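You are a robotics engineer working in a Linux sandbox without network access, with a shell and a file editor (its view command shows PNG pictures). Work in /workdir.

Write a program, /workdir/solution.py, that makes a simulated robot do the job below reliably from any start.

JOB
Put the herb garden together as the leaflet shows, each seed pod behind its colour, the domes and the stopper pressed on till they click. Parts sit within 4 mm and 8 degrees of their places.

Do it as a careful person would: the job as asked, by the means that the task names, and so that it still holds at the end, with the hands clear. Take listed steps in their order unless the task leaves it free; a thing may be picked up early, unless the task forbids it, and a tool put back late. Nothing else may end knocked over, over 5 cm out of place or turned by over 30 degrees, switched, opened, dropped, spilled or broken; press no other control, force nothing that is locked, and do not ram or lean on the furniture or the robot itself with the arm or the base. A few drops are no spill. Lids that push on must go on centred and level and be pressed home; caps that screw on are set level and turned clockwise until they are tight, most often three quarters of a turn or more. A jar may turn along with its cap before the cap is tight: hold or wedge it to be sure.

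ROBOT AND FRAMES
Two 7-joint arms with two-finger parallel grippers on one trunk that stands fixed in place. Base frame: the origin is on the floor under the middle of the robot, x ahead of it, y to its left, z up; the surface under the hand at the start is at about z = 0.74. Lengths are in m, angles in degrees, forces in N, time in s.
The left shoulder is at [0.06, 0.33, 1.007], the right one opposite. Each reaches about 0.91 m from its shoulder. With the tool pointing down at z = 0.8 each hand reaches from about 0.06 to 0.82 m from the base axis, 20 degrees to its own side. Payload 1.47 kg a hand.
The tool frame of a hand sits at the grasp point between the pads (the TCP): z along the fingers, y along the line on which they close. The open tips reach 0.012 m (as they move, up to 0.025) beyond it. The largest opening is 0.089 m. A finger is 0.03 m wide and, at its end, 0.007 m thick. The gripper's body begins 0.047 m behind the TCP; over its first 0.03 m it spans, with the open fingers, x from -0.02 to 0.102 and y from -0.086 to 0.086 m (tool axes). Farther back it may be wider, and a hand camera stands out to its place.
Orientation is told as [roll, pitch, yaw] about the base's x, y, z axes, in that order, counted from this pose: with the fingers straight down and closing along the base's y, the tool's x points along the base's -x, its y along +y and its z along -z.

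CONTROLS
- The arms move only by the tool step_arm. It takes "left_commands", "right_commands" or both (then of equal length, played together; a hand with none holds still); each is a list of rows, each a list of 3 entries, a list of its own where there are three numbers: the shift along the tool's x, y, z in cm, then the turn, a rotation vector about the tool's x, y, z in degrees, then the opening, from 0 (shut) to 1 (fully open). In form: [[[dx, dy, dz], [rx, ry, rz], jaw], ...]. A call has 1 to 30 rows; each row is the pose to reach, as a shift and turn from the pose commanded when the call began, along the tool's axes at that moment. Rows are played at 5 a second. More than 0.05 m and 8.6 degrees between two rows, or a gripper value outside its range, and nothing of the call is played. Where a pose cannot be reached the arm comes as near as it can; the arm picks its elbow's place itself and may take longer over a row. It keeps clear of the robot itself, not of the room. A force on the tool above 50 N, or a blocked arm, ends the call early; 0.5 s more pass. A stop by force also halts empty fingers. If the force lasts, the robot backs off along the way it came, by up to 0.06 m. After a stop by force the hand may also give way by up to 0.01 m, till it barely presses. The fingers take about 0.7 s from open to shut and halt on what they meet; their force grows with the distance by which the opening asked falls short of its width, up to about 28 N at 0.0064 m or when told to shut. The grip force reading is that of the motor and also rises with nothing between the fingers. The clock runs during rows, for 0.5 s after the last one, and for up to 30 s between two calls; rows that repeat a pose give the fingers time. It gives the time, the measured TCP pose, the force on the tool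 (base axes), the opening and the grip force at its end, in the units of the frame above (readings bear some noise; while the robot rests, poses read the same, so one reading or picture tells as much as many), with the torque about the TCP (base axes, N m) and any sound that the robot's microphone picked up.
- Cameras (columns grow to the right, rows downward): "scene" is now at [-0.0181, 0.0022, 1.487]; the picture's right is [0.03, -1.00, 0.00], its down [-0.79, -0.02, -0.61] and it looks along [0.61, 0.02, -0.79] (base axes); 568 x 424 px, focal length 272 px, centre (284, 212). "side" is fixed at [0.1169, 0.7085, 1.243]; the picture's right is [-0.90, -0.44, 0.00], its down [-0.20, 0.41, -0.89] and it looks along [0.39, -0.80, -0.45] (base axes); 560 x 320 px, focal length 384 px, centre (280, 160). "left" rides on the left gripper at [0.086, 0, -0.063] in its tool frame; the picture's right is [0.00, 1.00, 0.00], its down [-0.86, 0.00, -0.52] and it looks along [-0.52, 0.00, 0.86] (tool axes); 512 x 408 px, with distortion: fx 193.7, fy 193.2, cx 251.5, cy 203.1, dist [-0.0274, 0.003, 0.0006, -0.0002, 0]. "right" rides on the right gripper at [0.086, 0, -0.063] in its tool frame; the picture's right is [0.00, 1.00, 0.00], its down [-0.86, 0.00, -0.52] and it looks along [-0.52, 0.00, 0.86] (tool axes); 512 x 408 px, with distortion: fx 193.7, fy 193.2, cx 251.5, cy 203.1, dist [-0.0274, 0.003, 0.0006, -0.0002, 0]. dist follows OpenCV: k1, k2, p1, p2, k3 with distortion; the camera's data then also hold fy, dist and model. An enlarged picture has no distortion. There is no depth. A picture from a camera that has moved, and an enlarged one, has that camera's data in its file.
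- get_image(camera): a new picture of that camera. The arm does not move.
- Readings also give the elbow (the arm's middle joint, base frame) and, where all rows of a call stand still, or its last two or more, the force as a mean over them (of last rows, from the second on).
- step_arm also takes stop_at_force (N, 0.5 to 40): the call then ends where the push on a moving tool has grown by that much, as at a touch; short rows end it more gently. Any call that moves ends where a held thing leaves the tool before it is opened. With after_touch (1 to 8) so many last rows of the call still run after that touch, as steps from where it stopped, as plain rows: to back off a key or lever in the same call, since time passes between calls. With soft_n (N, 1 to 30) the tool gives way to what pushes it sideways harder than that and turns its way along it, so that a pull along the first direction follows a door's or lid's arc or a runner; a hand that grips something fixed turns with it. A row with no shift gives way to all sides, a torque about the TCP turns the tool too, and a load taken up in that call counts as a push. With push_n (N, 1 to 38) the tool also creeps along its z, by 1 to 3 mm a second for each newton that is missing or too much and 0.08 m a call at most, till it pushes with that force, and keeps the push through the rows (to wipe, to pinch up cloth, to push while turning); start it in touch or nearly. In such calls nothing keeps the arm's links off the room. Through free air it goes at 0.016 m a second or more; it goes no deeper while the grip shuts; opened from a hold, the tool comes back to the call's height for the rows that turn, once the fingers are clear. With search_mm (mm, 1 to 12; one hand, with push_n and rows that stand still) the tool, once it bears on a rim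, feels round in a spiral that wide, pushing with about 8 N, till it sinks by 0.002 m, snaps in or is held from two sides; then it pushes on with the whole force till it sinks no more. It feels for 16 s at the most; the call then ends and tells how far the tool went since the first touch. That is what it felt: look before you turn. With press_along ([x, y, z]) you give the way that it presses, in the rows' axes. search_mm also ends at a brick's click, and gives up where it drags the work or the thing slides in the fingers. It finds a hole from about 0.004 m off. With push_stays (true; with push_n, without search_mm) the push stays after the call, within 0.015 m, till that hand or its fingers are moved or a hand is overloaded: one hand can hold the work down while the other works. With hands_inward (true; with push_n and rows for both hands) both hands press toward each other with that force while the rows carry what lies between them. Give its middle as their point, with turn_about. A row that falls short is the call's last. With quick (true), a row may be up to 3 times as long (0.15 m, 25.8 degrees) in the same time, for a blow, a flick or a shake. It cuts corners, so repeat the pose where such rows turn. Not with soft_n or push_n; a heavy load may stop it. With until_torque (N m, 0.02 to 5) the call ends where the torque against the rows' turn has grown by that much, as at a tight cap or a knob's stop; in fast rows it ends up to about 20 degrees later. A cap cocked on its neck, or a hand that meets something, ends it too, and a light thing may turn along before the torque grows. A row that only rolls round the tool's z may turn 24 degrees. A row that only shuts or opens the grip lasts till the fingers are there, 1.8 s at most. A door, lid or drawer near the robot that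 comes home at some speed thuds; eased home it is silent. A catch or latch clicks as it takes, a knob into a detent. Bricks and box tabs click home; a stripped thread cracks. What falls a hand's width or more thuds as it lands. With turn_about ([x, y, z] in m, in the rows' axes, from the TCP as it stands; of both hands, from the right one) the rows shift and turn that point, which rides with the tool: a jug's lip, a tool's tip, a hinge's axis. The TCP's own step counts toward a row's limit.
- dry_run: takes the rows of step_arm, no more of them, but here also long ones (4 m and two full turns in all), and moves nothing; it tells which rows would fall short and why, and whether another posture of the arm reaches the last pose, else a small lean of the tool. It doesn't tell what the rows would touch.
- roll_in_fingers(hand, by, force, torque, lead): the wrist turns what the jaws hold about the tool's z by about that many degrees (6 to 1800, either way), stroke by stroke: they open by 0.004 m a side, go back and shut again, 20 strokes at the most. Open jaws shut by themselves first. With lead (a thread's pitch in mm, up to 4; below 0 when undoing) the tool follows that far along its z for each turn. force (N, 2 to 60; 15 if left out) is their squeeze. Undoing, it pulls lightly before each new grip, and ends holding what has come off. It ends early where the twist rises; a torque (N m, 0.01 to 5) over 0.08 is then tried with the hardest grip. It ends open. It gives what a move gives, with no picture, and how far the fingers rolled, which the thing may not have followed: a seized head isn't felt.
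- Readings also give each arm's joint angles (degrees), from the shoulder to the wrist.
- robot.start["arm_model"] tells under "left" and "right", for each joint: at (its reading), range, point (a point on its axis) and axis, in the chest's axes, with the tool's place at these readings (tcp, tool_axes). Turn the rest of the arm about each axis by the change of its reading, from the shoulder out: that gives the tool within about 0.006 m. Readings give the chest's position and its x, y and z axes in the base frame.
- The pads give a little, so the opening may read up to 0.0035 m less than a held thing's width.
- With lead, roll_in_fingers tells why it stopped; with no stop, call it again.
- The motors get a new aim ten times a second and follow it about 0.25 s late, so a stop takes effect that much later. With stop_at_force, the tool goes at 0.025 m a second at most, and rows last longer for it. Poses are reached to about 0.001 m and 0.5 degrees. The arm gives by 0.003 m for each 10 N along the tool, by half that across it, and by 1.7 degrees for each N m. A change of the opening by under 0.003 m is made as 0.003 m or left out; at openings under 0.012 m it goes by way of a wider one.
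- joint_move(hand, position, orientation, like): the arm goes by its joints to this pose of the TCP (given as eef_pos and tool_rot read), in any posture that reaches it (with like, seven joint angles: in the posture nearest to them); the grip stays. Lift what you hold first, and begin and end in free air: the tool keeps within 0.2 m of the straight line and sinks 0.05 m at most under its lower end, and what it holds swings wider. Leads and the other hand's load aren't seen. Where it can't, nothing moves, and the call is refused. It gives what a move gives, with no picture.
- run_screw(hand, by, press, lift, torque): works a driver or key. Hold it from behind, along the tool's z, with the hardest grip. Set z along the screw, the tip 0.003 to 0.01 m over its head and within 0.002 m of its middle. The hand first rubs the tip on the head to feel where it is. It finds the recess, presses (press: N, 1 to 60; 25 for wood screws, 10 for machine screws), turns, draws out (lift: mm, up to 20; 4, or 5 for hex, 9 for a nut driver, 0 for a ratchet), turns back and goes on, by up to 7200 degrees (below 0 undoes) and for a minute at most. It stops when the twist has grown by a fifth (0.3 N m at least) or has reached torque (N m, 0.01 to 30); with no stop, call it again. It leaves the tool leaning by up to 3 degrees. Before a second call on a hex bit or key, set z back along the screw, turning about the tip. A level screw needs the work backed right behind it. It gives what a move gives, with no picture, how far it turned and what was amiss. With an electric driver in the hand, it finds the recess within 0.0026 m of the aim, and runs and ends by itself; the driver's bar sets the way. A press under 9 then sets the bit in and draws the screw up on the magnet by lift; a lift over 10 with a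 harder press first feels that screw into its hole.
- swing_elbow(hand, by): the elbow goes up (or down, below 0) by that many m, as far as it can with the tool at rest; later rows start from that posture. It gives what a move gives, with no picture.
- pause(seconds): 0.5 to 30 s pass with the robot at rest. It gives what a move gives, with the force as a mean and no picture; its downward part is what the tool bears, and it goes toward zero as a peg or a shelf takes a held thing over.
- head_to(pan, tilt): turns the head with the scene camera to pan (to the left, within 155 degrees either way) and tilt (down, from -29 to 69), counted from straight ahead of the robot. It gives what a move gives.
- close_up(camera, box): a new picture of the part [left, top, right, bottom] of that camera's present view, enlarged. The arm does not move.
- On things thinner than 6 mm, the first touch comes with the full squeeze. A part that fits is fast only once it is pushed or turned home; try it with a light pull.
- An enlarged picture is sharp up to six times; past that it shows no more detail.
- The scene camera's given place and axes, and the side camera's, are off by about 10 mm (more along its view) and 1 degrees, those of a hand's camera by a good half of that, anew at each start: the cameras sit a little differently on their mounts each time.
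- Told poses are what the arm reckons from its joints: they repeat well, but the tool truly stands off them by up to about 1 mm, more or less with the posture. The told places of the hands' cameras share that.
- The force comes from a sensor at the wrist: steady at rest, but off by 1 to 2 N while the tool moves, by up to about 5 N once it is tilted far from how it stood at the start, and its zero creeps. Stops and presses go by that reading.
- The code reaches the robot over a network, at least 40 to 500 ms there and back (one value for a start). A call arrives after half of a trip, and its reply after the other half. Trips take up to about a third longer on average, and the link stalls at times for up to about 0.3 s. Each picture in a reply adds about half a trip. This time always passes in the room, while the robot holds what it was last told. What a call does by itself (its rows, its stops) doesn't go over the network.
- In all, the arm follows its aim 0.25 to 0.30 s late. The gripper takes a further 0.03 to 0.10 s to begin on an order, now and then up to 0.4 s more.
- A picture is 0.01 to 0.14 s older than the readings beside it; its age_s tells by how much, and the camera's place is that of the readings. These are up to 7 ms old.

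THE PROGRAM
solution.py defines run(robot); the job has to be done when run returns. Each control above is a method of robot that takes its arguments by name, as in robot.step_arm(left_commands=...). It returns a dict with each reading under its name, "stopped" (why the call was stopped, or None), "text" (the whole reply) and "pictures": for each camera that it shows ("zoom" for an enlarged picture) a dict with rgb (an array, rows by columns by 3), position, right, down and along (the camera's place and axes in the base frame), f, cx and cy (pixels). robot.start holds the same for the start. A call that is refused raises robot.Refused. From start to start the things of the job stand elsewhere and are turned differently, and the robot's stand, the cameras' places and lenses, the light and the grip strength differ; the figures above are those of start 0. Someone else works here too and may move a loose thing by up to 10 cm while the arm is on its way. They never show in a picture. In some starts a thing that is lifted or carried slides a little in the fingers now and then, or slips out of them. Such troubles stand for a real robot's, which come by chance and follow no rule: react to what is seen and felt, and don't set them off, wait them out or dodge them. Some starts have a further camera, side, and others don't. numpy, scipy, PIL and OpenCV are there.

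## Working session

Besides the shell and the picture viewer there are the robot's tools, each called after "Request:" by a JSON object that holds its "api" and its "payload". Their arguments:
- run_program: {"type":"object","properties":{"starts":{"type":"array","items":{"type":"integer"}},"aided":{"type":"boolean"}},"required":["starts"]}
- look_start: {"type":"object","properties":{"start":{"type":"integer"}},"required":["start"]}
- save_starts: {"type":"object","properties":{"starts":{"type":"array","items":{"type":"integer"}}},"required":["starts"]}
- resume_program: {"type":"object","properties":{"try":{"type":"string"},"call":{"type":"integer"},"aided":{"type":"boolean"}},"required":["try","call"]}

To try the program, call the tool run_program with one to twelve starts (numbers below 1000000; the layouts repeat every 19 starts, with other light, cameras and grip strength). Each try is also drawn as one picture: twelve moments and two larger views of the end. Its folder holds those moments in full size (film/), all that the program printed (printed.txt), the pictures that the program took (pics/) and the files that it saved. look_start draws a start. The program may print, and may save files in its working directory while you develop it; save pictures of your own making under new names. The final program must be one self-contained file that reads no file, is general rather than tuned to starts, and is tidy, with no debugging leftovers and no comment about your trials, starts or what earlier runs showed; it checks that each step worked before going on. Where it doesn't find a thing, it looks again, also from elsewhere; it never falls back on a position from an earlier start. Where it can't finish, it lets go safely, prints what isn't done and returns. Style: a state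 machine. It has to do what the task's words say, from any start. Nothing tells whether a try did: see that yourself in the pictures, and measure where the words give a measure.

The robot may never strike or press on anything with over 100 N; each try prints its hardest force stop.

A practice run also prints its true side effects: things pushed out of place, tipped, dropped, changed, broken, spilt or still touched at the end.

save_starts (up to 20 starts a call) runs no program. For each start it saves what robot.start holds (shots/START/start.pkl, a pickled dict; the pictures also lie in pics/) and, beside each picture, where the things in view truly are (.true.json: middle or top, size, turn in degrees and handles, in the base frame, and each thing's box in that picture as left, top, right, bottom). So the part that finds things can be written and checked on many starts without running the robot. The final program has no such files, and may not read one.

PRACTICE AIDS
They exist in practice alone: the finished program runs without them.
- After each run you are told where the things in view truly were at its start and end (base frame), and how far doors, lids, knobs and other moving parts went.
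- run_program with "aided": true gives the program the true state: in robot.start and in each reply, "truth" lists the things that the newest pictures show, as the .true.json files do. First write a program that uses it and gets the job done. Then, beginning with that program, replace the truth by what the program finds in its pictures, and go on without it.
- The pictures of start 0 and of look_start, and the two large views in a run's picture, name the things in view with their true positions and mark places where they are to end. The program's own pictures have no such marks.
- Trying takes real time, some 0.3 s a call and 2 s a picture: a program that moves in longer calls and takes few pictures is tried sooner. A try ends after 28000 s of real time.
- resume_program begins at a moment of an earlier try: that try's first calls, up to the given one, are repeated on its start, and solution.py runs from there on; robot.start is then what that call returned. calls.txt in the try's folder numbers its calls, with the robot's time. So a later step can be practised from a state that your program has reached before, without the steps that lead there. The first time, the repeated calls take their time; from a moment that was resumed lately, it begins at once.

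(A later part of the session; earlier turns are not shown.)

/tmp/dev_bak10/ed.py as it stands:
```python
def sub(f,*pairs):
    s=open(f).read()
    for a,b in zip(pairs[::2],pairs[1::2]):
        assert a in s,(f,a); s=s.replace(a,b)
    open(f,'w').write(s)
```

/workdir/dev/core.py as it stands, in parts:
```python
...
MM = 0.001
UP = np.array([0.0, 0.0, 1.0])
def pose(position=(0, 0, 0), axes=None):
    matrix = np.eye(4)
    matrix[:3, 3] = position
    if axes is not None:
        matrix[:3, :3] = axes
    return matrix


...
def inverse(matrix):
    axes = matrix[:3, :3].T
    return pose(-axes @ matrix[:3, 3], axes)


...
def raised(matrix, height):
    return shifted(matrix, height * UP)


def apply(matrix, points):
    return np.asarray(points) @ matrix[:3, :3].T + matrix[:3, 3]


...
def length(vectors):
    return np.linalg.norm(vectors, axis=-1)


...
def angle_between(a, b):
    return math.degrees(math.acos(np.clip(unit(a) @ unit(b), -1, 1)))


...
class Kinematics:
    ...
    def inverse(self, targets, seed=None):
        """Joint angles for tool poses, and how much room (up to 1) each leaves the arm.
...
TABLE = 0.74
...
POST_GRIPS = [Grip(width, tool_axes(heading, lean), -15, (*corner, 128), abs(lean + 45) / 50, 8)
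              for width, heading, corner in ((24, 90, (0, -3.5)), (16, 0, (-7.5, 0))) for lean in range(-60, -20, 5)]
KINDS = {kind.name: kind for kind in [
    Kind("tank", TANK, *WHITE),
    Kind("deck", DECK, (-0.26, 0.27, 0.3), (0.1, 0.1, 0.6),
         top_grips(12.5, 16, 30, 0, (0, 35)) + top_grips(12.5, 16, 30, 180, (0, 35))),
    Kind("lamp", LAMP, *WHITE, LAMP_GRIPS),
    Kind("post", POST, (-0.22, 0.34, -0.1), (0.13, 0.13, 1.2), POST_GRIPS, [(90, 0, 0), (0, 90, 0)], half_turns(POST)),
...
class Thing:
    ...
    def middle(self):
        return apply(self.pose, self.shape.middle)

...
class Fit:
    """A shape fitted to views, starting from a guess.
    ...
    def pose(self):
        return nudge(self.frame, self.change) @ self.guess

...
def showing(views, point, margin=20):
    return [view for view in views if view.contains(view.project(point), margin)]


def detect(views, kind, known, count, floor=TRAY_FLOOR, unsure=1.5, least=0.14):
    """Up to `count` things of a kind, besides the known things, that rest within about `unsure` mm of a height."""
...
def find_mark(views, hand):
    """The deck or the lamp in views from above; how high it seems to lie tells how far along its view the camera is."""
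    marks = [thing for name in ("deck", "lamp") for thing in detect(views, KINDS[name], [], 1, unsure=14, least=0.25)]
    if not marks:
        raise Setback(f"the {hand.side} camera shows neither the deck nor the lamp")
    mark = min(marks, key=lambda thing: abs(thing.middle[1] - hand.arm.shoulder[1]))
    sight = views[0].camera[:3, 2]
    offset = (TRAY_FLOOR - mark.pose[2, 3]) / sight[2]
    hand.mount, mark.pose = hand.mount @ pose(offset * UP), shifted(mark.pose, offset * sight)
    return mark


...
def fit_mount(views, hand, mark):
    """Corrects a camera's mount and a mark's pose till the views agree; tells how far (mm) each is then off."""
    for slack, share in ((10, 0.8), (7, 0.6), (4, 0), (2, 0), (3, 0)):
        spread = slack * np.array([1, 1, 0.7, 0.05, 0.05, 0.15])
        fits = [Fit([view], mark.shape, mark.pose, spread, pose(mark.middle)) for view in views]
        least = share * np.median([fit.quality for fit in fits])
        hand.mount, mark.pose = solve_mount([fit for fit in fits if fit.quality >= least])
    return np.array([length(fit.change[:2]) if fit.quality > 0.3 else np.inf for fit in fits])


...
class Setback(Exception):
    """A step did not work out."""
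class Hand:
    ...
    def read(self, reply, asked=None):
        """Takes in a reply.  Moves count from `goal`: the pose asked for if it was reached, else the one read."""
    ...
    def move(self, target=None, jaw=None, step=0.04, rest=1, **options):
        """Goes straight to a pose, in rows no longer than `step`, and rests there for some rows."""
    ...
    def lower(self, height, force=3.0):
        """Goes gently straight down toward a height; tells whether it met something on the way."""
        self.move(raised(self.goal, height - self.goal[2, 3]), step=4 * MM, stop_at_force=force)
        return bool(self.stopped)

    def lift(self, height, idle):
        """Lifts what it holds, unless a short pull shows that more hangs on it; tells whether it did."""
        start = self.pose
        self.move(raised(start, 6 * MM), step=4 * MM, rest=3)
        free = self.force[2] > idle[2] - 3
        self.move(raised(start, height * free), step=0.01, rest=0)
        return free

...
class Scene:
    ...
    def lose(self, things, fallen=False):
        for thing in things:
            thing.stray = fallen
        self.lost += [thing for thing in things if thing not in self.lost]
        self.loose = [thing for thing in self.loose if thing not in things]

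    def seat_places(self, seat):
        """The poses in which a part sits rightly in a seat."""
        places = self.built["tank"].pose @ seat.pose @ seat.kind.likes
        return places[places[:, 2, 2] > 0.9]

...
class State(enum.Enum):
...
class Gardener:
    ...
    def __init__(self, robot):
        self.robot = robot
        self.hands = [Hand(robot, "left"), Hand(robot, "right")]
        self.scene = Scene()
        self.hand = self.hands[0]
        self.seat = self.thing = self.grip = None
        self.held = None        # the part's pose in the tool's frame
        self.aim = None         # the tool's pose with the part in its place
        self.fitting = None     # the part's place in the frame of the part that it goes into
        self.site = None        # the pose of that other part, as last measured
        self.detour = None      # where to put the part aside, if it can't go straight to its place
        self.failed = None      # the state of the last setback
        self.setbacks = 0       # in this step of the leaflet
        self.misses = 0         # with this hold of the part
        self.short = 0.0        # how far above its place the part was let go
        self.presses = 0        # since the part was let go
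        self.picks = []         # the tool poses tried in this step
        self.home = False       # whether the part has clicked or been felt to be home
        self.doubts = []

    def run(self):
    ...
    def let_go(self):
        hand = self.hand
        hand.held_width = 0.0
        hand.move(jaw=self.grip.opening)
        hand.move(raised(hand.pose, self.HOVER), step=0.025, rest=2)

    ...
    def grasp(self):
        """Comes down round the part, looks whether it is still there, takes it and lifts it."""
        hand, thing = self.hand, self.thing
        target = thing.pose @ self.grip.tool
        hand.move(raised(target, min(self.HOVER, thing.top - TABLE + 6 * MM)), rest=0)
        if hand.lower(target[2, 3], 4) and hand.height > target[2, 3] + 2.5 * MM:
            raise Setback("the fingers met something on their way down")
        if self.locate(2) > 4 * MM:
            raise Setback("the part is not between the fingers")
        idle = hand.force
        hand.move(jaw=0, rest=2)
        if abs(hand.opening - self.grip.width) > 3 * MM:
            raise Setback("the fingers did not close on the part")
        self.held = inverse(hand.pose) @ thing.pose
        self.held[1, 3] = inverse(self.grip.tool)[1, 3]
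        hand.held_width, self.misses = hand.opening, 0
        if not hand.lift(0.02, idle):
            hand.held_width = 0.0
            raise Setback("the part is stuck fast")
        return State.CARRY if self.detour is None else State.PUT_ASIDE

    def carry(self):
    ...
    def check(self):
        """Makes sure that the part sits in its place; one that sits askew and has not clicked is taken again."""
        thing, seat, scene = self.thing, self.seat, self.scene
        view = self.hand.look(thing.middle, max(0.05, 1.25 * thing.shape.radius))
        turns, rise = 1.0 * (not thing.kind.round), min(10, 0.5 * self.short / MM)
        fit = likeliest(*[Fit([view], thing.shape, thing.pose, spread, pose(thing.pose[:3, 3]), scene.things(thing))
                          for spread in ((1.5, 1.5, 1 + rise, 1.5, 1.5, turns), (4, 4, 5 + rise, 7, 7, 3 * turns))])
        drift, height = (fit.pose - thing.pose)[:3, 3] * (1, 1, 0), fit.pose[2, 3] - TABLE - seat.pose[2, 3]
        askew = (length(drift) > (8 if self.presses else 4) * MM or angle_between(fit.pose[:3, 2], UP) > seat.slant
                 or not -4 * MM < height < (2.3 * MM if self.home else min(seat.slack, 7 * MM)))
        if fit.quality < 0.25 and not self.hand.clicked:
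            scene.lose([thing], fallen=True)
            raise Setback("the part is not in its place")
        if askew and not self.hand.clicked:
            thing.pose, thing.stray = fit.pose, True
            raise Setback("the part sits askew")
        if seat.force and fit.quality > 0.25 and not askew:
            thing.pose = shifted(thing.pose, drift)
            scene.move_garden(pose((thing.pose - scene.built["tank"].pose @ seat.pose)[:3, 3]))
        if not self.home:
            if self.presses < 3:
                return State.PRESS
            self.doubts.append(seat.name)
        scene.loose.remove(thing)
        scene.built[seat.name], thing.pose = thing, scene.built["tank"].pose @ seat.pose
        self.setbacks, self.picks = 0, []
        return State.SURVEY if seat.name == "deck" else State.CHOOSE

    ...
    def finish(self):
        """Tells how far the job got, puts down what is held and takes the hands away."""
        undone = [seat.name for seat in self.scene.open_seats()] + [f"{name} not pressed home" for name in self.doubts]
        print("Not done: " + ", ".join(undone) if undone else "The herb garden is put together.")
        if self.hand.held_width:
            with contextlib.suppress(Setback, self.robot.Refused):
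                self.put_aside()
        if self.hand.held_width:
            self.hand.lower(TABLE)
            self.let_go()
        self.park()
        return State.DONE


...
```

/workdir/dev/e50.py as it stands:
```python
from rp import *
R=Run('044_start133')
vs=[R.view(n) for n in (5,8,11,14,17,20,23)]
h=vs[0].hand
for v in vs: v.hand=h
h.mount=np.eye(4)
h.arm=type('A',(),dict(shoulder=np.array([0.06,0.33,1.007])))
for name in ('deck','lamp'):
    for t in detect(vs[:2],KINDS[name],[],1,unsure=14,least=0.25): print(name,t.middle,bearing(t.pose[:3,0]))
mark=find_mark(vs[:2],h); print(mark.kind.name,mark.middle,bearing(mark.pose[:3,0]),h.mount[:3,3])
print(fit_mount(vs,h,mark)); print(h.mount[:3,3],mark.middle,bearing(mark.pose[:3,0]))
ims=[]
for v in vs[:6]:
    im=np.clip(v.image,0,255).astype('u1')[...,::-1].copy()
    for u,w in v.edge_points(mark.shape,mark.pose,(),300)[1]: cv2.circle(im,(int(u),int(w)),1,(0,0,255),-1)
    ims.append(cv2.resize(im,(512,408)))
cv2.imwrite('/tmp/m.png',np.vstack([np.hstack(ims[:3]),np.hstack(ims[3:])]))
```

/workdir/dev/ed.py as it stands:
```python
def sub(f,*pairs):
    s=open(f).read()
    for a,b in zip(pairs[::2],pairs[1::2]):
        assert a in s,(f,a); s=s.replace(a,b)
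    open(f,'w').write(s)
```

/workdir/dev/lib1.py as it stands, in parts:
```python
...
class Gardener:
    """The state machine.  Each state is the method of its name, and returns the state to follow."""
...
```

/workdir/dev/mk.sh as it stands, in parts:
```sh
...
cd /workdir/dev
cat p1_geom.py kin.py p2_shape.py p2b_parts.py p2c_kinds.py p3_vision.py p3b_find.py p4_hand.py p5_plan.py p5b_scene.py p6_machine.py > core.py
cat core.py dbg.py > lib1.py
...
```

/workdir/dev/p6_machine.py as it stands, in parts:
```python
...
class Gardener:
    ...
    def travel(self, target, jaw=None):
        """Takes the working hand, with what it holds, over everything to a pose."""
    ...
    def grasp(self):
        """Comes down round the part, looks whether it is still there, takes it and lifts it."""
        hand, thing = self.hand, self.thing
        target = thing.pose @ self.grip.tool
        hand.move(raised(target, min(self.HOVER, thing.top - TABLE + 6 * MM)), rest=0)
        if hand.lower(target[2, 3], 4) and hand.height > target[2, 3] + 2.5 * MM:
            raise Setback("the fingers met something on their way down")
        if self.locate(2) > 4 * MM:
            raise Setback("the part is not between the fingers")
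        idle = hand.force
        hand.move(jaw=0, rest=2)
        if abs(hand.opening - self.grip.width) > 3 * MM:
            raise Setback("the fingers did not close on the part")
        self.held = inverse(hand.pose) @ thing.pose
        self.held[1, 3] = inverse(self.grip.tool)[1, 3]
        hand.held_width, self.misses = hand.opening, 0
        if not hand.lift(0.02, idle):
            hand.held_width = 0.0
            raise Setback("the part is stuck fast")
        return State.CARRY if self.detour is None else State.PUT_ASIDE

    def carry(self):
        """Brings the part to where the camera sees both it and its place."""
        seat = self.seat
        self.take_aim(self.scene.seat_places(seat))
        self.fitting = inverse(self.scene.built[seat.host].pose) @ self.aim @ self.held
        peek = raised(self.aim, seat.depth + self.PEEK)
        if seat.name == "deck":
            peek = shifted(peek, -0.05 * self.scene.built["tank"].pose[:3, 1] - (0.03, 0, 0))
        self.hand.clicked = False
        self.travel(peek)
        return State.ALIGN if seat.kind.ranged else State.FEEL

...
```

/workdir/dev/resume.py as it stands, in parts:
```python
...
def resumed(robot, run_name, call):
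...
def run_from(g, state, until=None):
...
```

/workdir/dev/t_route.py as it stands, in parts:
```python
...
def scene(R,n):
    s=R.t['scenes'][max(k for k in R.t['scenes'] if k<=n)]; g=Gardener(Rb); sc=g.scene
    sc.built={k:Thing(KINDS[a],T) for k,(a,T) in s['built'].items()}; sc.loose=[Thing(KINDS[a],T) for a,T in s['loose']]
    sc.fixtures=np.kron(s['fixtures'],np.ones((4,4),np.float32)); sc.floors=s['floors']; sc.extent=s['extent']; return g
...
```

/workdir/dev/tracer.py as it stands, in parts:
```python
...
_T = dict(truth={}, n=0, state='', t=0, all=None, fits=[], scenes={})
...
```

View /tmp/m.png

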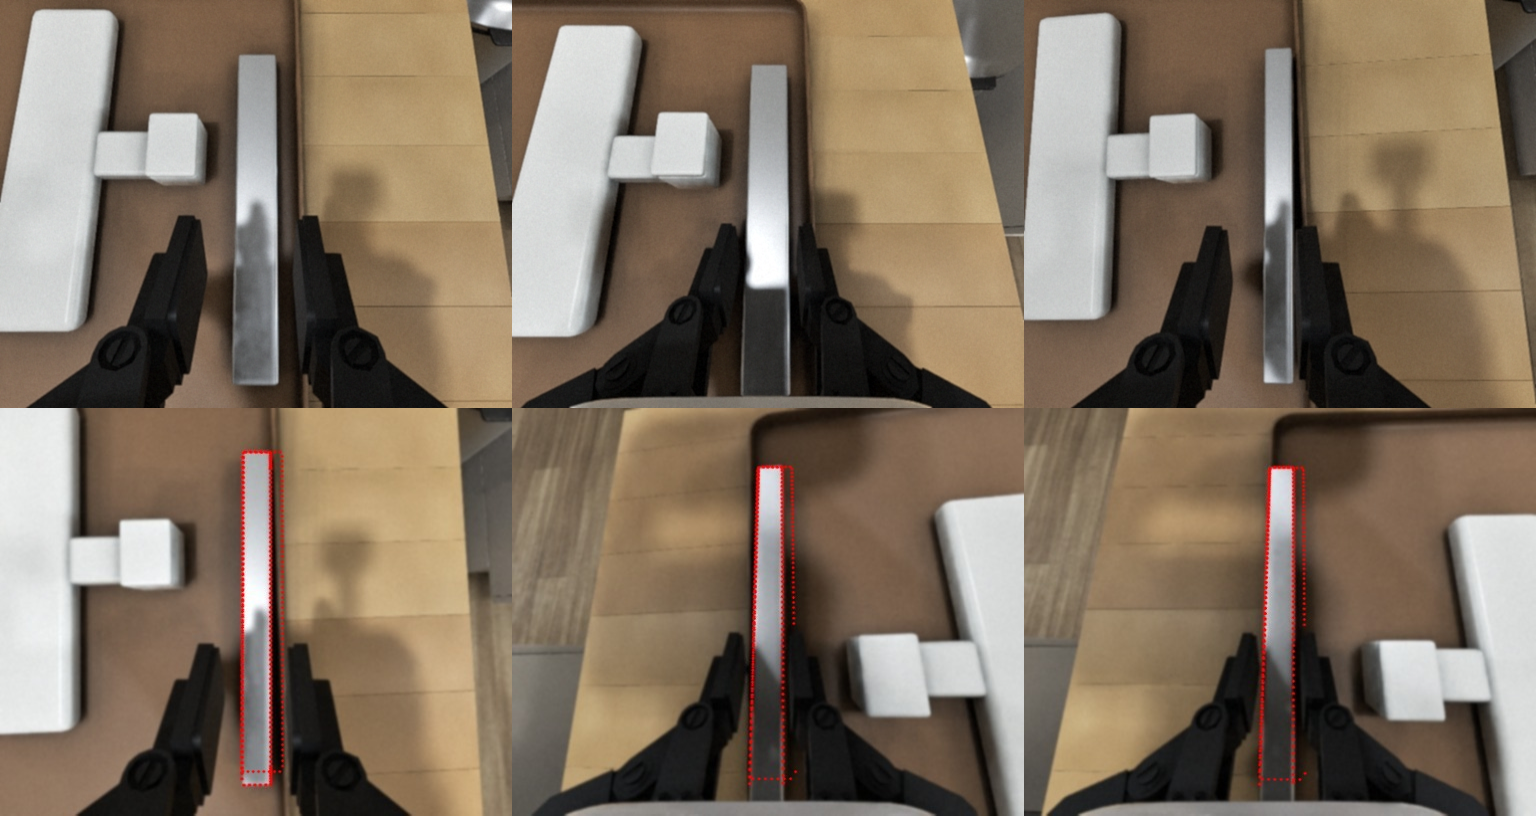

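```bash
cd /workdir/dev; rm -rf /tmp/dev_bak12; mkdir /tmp/dev_bak12; cp p*.py core.py /tmp/dev_bak12; cat resume.py; ls x_*.py; cat mk.sh; python3 - <<'E'
from ed import sub
sub('p3b_find.py',
'''    marks = [thing for name in ("deck", "lamp") for thing in detect(views, KINDS[name], [], 1, unsure=14, least=0.25)]
    if not marks:
        raise Setback(f"the {hand.side} camera shows neither the deck nor the lamp")
    mark = min(marks, key=lambda thing: abs(thing.middle[1] - hand.arm.shoulder[1]))
''','''
    def merit(thing):
        """The shape has to fit well, as the lamp's can be made out on the deck too, and had best lie near."""
        fit = Fit(showing(views, thing.middle, 0), thing.shape, thing.pose, (1, 1, 1, 0, 0, 0.5), thing.frame)
        return fit.quality - abs(thing.middle[1] - hand.arm.shoulder[1])

    marks = [thing for name in ("deck", "lamp") for thing in detect(views, KINDS[name], [], 1, unsure=14, least=0.25)]
    if not marks:
        raise Setback(f"the {hand.side} camera shows neither the deck nor the lamp")
    mark = max(marks, key=merit)
''',
'if fit.quality > 0.3 else np.inf for fit in fits])','if fit.quality > 0.5 else np.inf for fit in fits])')
sub('p2c_kinds.py','(16, 0, (-7.5, 0))','(16, 0, (-1, 0))')
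sub('p6_machine.py',
'''        if hand.lower(target[2, 3], 4) and hand.height > target[2, 3] + 2.5 * MM:
            raise Setback("the fingers met something on their way down")
''','''        if hand.lower(target[2, 3], 4):
            if hand.height > target[2, 3] + (2.5 if self.setbacks < 2 else 7) * MM:
                raise Setback("the fingers met something on their way down")
            hand.move(raised(hand.pose, MM), rest=2)
''',
'''        if not hand.lift(0.02, idle):
            hand.held_width = 0.0
            raise Setback("the part is stuck fast")
        return State.CARRY if self.detour is None else State.PUT_ASIDE
''','''        self.stuck = not hand.lift(0.02, idle)
        if not self.stuck:
            return State.CARRY if self.detour is None else State.PUT_ASIDE
        hand.held_width = 0.0
        away = apply(self.scene.seat_places(self.seat)[0], thing.shape.middle) - thing.middle
        if length(away) > 10 * MM:
            raise Setback("the part is stuck fast")
        self.aim = raised(thing.pose, away[2]) @ inverse(self.held)
        return State.RELEASE
''',
'''        """Comes down round the part, looks whether it is still there, takes it and lifts it."""''',
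'''        """Comes down round the part, looks whether it is still there, takes it and lifts it.

        After setbacks it makes do with a shallow hold.  A part that is stuck in its own place stays there.
        """''',
'''        self.home = False       # whether the part has clicked or been felt to be home
''','''        self.home = False       # whether the part has clicked or been felt to be home
        self.stuck = False      # whether the part would not be lifted
''',
'''        """Makes sure that the part sits in its place; one that sits askew and has not clicked is taken again."""''',
'''        """Makes sure that the part sits in its place; one that sits askew and is not fast is taken again."""''',
'''        askew = (length(drift) > (8 if self.presses else 4) * MM or angle_between(fit.pose[:3, 2], UP) > seat.slant
                 or not -4 * MM < height < (2.3 * MM if self.home else min(seat.slack, 7 * MM)))
        if fit.quality < 0.25 and not self.hand.clicked:
            scene.lose([thing], fallen=True)
            raise Setback("the part is not in its place")
        if askew and not self.hand.clicked:
''','''        felt, fast = self.presses and self.home, self.hand.clicked or self.stuck
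        askew = (length(drift) > (8 if self.presses else 4) * MM or angle_between(fit.pose[:3, 2], UP) > seat.slant
                 or not (felt or -4 * MM < height < (2.3 * MM if self.home else min(seat.slack, 7 * MM))))
        if fit.quality < 0.25 and not fast:
            scene.lose([thing], fallen=True)
            raise Setback("the part is not in its place")
        if askew and not fast:
''',
'''        if not self.home:
            if self.presses < 3:
                return State.PRESS
            self.doubts.append(seat.name)
''','''        if not self.home and self.presses < 3:
            return State.PRESS
        if not self.home or (askew and self.stuck):
            self.doubts.append(seat.name)
''',
'''[f"{name} not pressed home" for name in self.doubts]''','''[f"{name} not quite home" for name in self.doubts]''',
'''            self.hand.lower(TABLE)
            self.let_go()
''','''            self.hand.lower(TABLE)
        if undone and self.grip:
            self.let_go()
''')
E
./mk.sh; cp core.py ../solution.py; python3 e50.py; awk 'length>120' core.py
```

```text
# ======== resume harness (development only): call resumed(robot, RUN, CALL) -> Gardener at a CHOOSE moment ========
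def resumed(robot, run_name, call):
    tr = pickle.load(open(f'/workdir/runs/{run_name}/trace.pkl', 'rb'))
    rb = _Rb(robot); rb.start = pickle.load(open('/workdir/shots/0/start.pkl', 'rb'))
    g = Gardener(rb); _T['g'] = g; _T['n'] = call - 1
    r = rb.pause(seconds=0.5)
    for h in g.hands:
        h.mount, h.wood, h.lens = tr['hands'][h.side]; h.calibrated = True; h.read(r); h.jaw = min(h.opening, FULL_OPENING)
    s = tr['scenes'][call]; sc = g.scene
    sc.built = {k: Thing(KINDS[a], T) for k, (a, T) in s['built'].items()}; sc.loose = [Thing(KINDS[a], T) for a, T in s['loose']]
    sc.fixtures = np.kron(s['fixtures'], np.ones((4, 4), np.float32)); sc.floors = s['floors']; sc.extent = s['extent']
    g.hand = [h for h in g.hands if h.side == s['hand']][0]
    return g
def run_from(g, state, until=None):
    try:
        while state is not State.DONE:
            if until and until(g, state): return state
            if g.setbacks >= g.PATIENCE: state = State.FINISH
            try: state = getattr(g, state.name.lower())()
            except (Setback, g.robot.Refused) as problem:
                print(f"{g.seat.name if g.seat else 'start'}: {problem}")
                g.failed, g.setbacks = state, g.setbacks + 1
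                state = State.DONE if state is State.FINISH else State.RECOVER
    finally:
        pickle.dump(dict(fits=_T['fits'], scenes=_T['scenes'], views=_T['views'], hands={h.side: (h.mount, h.wood, h.lens) for h in g.hands}), open('trace.pkl', 'wb'))
x_flange.py
x_gather.py
x_inject.py
#!/bin/bash
cd /workdir/dev
cat p1_geom.py kin.py p2_shape.py p2b_parts.py p2c_kinds.py p3_vision.py p3b_find.py p4_hand.py p5_plan.py p5b_scene.py p6_machine.py > core.py
cat core.py dbg.py > lib1.py
cat core.py tracer.py "$@" > ../solution.py
deck [0.52 0.18 0.77] 3.2436410090724395
lamp [0.56 0.18 0.77] -176.71731189981875
deck [0.52 0.18 0.76] 3.2436410090724395 [0.   0.   0.01]
[0.87 0.44 0.36 0.17 0.03 0.07 0.15]
[-0.01  0.    0.  ] [0.52 0.19 0.76] 3.361432476569497
```

```bash
cd /workdir/dev; python3 - <<'E'
from ed import sub
sub('p6_machine.py','        hand.held_width, self.misses = hand.opening, 0\n','        hand.held_width, hand.clicked, self.misses = hand.opening, False, 0\n',
'        self.hand.clicked = False\n        self.travel(peek)','        self.travel(peek)')
E
cat > x_post.py <<'E'

def run(robot):
    g = resumed(robot, '044_start138', 449)
    g.setbacks = 1
    run_from(g, State.CHOOSE)
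E
./mk.sh resume.py x_post.py; sed -n 447,450p ../runs/044_start138/calls.txt
```

```text
447 667.5 s joint_move
448 668.7 s step_arm
449 668.7 s close_up
450 700.1 s joint_move
```

Request:
{"api": "resume_program", "payload": {"try": "044_start138", "call": 448}}

```text
start 138: the program ran to its end; ended at 750 s after 59 calls; force stops 0; side effects: none; picture: runs/046_start138/film.png
truly, at the start (base frame, m): herb garden tank middle [0.534, 0.027, 0.775], turned -38.0 degrees; filter cartridge middle [0.637, 0.425, 0.77], turned -89.0 degrees; grow deck middle [0.526, 0.291, 0.76], turned 1.0 degrees; net basket middle [0.41, 0.423, 0.766], turned -89.0 degrees; basil seed pod middle [0.41, -0.305, 0.772], turned -90.0 degrees; net basket middle [0.486, 0.424, 0.766], turned -89.0 degrees; chive seed pod middle [0.41, -0.18, 0.772], turned -90.0 degrees; net basket middle [0.562, 0.425, 0.766], turned -89.0 degrees; thyme seed pod middle [0.41, -0.242, 0.772], turned -90.0 degrees; lamp post middle [0.532, -0.387, 0.752], turned -90.0 degrees; grow lamp middle [0.562, -0.296, 0.761], turned 180.0 degrees; sprouting dome middle [0.654, -0.177, 0.761], turned -90.0 degrees; sprouting dome middle [0.58, -0.168, 0.761], turned -54.0 degrees; sprouting dome middle [0.487, -0.177, 0.761], turned -90.0 degrees; filler stopper middle [0.48, -0.333, 0.755], turned -90.0 degrees; brown parts tray middle [0.532, -0.275, 0.747], turned -90.0 degrees
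truly, at the end (base frame, m): herb garden tank middle [0.543, 0.03, 0.775], turned -37.0 degrees; filter cartridge middle [0.518, 0.059, 0.773], turned 150.0 degrees; grow deck middle [0.534, 0.019, 0.818], turned -37.0 degrees; net basket middle [0.588, -0.034, 0.804], turned -142.0 degrees; basil seed pod middle [0.469, 0.056, 0.814], turned -50.0 degrees; net basket middle [0.469, 0.057, 0.804], turned -107.0 degrees; chive seed pod middle [0.527, 0.011, 0.814], turned -96.0 degrees; net basket middle [0.528, 0.011, 0.804], turned -122.0 degrees; thyme seed pod middle [0.588, -0.034, 0.814], turned -65.0 degrees; lamp post middle [0.578, 0.077, 0.865], turned -37.0 degrees; grow lamp middle [0.551, 0.039, 0.948], turned -37.0 degrees; sprouting dome middle [0.528, 0.011, 0.834], turned -65.0 degrees; sprouting dome middle [0.588, -0.034, 0.834], turned -46.0 degrees; sprouting dome middle [0.469, 0.057, 0.834], turned -65.0 degrees; filler stopper middle [0.643, -0.024, 0.817], turned -8.0 degrees; brown parts tray middle [0.525, 0.346, 0.747], turned -89.0 degrees
[459] refused joint_move it found no way there; nothing moved
[459] refused joint_move it found no way there; nothing moved
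[459] refused joint_move it found no way there; nothing moved
[502] The herb garden is put together.
```

```bash
cd /workdir/dev; cat > x_stuck.py <<'E'

_check = Gardener.check
def _check2(self):
    if self.seat.name == 'filter' and self.presses and not _T.get('inj'):
        _T['inj'] = 1; self.thing.stray = True
        raise Setback('INJECTED askew')
    return _check(self)
Gardener.check = _check2
E
./mk.sh x_stuck.py
```

```text
(no output)
```

Request:
{"api": "run_program", "payload": {"starts": [133]}}

```text
start 133: the program ran to its end; ended at 820 s after 452 calls; force stops 0; side effects: none; picture: runs/047_start133/film.png
truly, at the start (base frame, m): herb garden tank middle [0.582, -0.07, 0.775], turned -90.0 degrees; filter cartridge middle [0.623, 0.33, 0.77], turned -87.0 degrees; grow deck middle [0.519, 0.191, 0.76], turned 3.0 degrees; net basket middle [0.396, 0.317, 0.766], turned -87.0 degrees; basil seed pod middle [0.388, -0.4, 0.772], turned -91.0 degrees; net basket middle [0.472, 0.321, 0.766], turned -87.0 degrees; chive seed pod middle [0.389, -0.275, 0.772], turned -91.0 degrees; net basket middle [0.548, 0.326, 0.766], turned -87.0 degrees; thyme seed pod middle [0.388, -0.337, 0.772], turned -91.0 degrees; lamp post middle [0.509, -0.484, 0.752], turned -91.0 degrees; grow lamp middle [0.54, -0.393, 0.761], turned 179.0 degrees; sprouting dome middle [0.633, -0.275, 0.761], turned -91.0 degrees; sprouting dome middle [0.556, -0.274, 0.761], turned -91.0 degrees; sprouting dome middle [0.466, -0.273, 0.761], turned -91.0 degrees; filler stopper middle [0.457, -0.429, 0.755], turned -91.0 degrees; brown parts tray middle [0.516, 0.246, 0.747], turned -87.0 degrees
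truly, at the end (base frame, m): herb garden tank middle [0.588, -0.07, 0.775], turned -90.0 degrees; filter cartridge middle [0.596, -0.033, 0.773], turned 106.0 degrees; grow deck middle [0.574, -0.07, 0.818], turned -90.0 degrees; net basket middle [0.564, -0.144, 0.804], turned -24.0 degrees; basil seed pod middle [0.563, 0.005, 0.814], turned -31.0 degrees; net basket middle [0.563, 0.004, 0.804], turned -120.0 degrees; chive seed pod middle [0.563, -0.071, 0.814], turned -76.0 degrees; net basket middle [0.563, -0.07, 0.804], turned -86.0 degrees; thyme seed pod middle [0.564, -0.144, 0.814], turned -60.0 degrees; lamp post middle [0.647, -0.069, 0.865], turned -90.0 degrees; grow lamp middle [0.6, -0.07, 0.948], turned -90.0 degrees; sprouting dome middle [0.563, -0.07, 0.834], turned -60.0 degrees; sprouting dome middle [0.564, -0.144, 0.834], turned -75.0 degrees; sprouting dome middle [0.563, 0.004, 0.834], turned -70.0 degrees; filler stopper middle [0.605, -0.182, 0.817], turned -61.0 degrees; brown parts tray middle [0.51, -0.372, 0.747], turned -91.0 degrees
[96] filter: INJECTED askew
[450] The herb garden is put together.
```

```bash
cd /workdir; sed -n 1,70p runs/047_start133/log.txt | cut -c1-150
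```

```text
    8 calibrate DECK    q0.80 n483 d[-0. -0.  0.  0.  0.  0.]
    mount [-5.68  4.61  3.45] [-0.14 -0.47 -0.06] [0.86 0.85 0.89 0.92 0.9  0.89 0.88]
    mount [-5.7   4.59  3.45] [-0.15 -0.47 -0.06] [0.86 0.86 0.89 0.92 0.9  0.89 0.88]
    mount [-5.7   4.58  3.45] [-0.15 -0.47 -0.06] [0.85 0.86 0.88 0.92 0.9  0.89 0.88]
    mount [-5.7   4.58  3.45] [-0.15 -0.47 -0.06] [0.85 0.86 0.88 0.92 0.9  0.9  0.87]
    mount [-5.7   4.56  3.46] [-0.15 -0.47 -0.06] [0.85 0.86 0.88 0.92 0.9  0.89 0.88]
    31 calibrate DECK    q0.72 n245 d[-0.03 -0.    0.03 -0.    0.    0.01]
    31 calibrate LAMP    q0.76 n196 d[-0.01 -0.   -0.01  0.    0.   -0.  ]
    mount [-1.79 -0.27 -3.63] [-0.31 -0.22  0.12] [0.92 0.96 0.93 0.92 0.9  0.9 ]
    mount [-1.59 -0.22 -3.6 ] [-0.31 -0.24  0.  ] [0.92 0.64 0.96 0.94 0.92 0.9  0.9 ]
    mount [-1.67 -0.1  -3.61] [-0.28 -0.22  0.01] [0.92 0.63 0.95 0.94 0.92 0.9  0.9 ]
    mount [-1.69 -0.09 -3.63] [-0.28 -0.22  0.  ] [0.91 0.63 0.95 0.94 0.92 0.9  0.9 ]
    mount [-1.69 -0.09 -3.64] [-0.28 -0.22 -0.  ] [0.92 0.63 0.95 0.94 0.92 0.9  0.9 ]
[47 88s cpu14] survey
    61 survey   TANK    q0.57 n651 d[-0.01  0.01  0.    0.   -0.    0.  ]
    stock tank[582 -70 775]t0 deck[518 191 760]t0 lamp[ 541 -394  761]t0 post[ 509 -485  752]t90 filter[622 330 771]t0 basket[547 326 766]t0 basket[47
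[61 112s cpu48] choose
  == filter left at [621.94 330.18 771.34] heading -15 lean 0
    64 approach FILTER  q0.66 n223 d[-0.81  0.29 -1.07 -0.    0.    0.  ]
    64 approach FILTER  q0.69 n223 d[-0.8   0.38 -1.24  0.22 -0.24  0.  ]
    64 approach FILTER  q0.66 n223 d[-0.8   0.29 -1.05  0.    0.    0.  ]
    66 grasp    lower False -> -0.2 F[ 0.2 -0.1  0. ]
    67 grasp    FILTER  q0.60 n207 d[-0.69 -0.1   0.31 -0.    0.   -0.  ]
    67 grasp    FILTER  q0.65 n207 d[-0.45 -0.    0.37  0.31 -0.36  0.  ]
    67 grasp    FILTER  q0.59 n207 d[-0.71 -0.09  0.29 -0.   -0.    0.  ]
    70 grasp    lift True dF[-0.1 -0.4 -0.8]
    call 70 width 32.0
    call 74 place heading -180 lean 0 [  34.   40.    0.   79.   -0.   61. -146.]
    75 align    FILTER  q0.80 n185 d[ 1.04 -0.54 -0.02  0.19 -0.21  0.  ]
    75 align    FILTER  q0.82 n185 d[ 1.04 -0.54 -0.04  0.28 -0.34 -0.  ]
    75 align    TANK    q0.52 n211 d[ 0.29  0.82  1.25  0.    0.   -0.28]
    78 align    FILTER  q0.77 n242 d[-0.18 -0.26  0.27  0.01 -0.17 -0.01]
    78 align    FILTER  q0.80 n241 d[-1.03 -0.33 -0.96  0.1  -0.71 -0.  ]
    78 align    TANK    q0.55 n470 d[ 1.02  0.95  0.63  0.    0.   -0.3 ]
    80 align    FILTER  q0.78 n242 d[-0.06 -0.   -0.78  0.01 -0.12 -0.  ]
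    80 align    FILTER  q0.80 n241 d[-0.73 -0.06 -1.74  0.09 -0.55  0.  ]
    80 align    TANK    q0.59 n727 d[ 1.86  1.37 -0.11  0.    0.   -0.26]
    82 align    FILTER  q0.79 n243 d[-0.16 -0.01 -0.33  0.01 -0.09 -0.01]
    82 align    FILTER  q0.81 n241 d[-0.71 -0.06 -1.1   0.07 -0.44 -0.  ]
    82 align    TANK    q0.60 n994 d[ 1.85  1.38 -0.12  0.    0.   -0.26]
    84 insert   lower True -> 13.7 F[ 0.5 -0.6  0.3]
    86 insert   press 18 idle[ 0.2 -0.4 -0.7] moved[ 0.3  0.2 -3.7] F[ 0.  -0.3  0.8]
    89 check    FILTER  q0.73 n274 d[-1.39 -0.52  3.41 -0.09  0.54  0.  ]
    89 check    FILTER  q0.70 n272 d[ 1.16 -0.    2.28  0.39 -1.59  0.  ]
[89 192s cpu51] press
    92 press    lower True -> 7.5 F[-0.1  0.1  0.6]
    94 press    press 30 idle[ 0.1 -0.1 -0.2] moved[ 0.1  0.6 -2.6] F[ 0.1 -0.9  1.2]
filter: INJECTED askew
[96 205s cpu51] recover
[96 205s cpu51] choose
  == filter left at [591.23 -31.63 772.88] heading 180 lean -0
    99 approach FILTER  q0.54 n208 d[ 1.6  -0.09  0.6   0.    0.    0.  ]
    99 approach FILTER  q0.71 n227 d[0.78 0.47 0.62 1.19 1.89 0.  ]
    99 approach FILTER  q0.55 n209 d[ 1.62 -0.06  0.48  0.    0.    0.  ]
    101 grasp    lower False -> -0.3 F[ 0.6 -0.4  0.1]
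    102 grasp    FILTER  q0.70 n203 d[-0.3   0.64  0.54  0.    0.    0.  ]
    102 grasp    FILTER  q0.70 n206 d[-0.39  0.85  0.46  0.24  0.14  0.  ]
    102 grasp    FILTER  q0.70 n202 d[-0.3   0.61  0.56  0.    0.    0.  ]
    105 grasp    lift False dF[ 0.5  0.8 -1.4]
    call 105 width 31.6
    108 check    FILTER  q0.79 n273 d[ 0.29  0.34  0.62  0.05 -0.79  0.  ]
    108 check    FILTER  q0.78 n273 d[ 0.29  0.35  0.63  0.07 -0.8   0.  ]
[108 224s cpu52] press
    111 press    lower True -> 4.6 F[ 0.5 -0.4  0.7]
    113 press    press 30 idle[ 0.3 -0.2  0. ] moved[-0.3  0.  -0.6] F[ 1.2 -1.6  2.5]
    116 check    FILTER  q0.76 n255 d[ 1.31 -0.99 -0.11 -0.24 -0.96  0.  ]
    116 check    FILTER  q0.76 n255 d[ 1.36 -0.99 -0.12 -0.23 -1.02  0.  ]
[116 238s cpu52] choose
  == deck left at [518.19 191.18 760.3 ] heading 3 lean 10
    119 approach DECK    q0.86 n297 d[-0.34 -0.58 -1.21  0.    0.   -0.07]
```

```bash
cd /workdir/dev; ./mk.sh; cp core.py ../solution.py; md5sum ../solution.py; python3 -m pyflakes ../solution.py 2>&1 | head; python3 -c "import ast;ast.parse(open('/workdir/solution.py').read())"
```

```text
3948f6fd1f1348817fea37c8e0677f90  ../solution.py
python3.13: No module named pyflakes
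```

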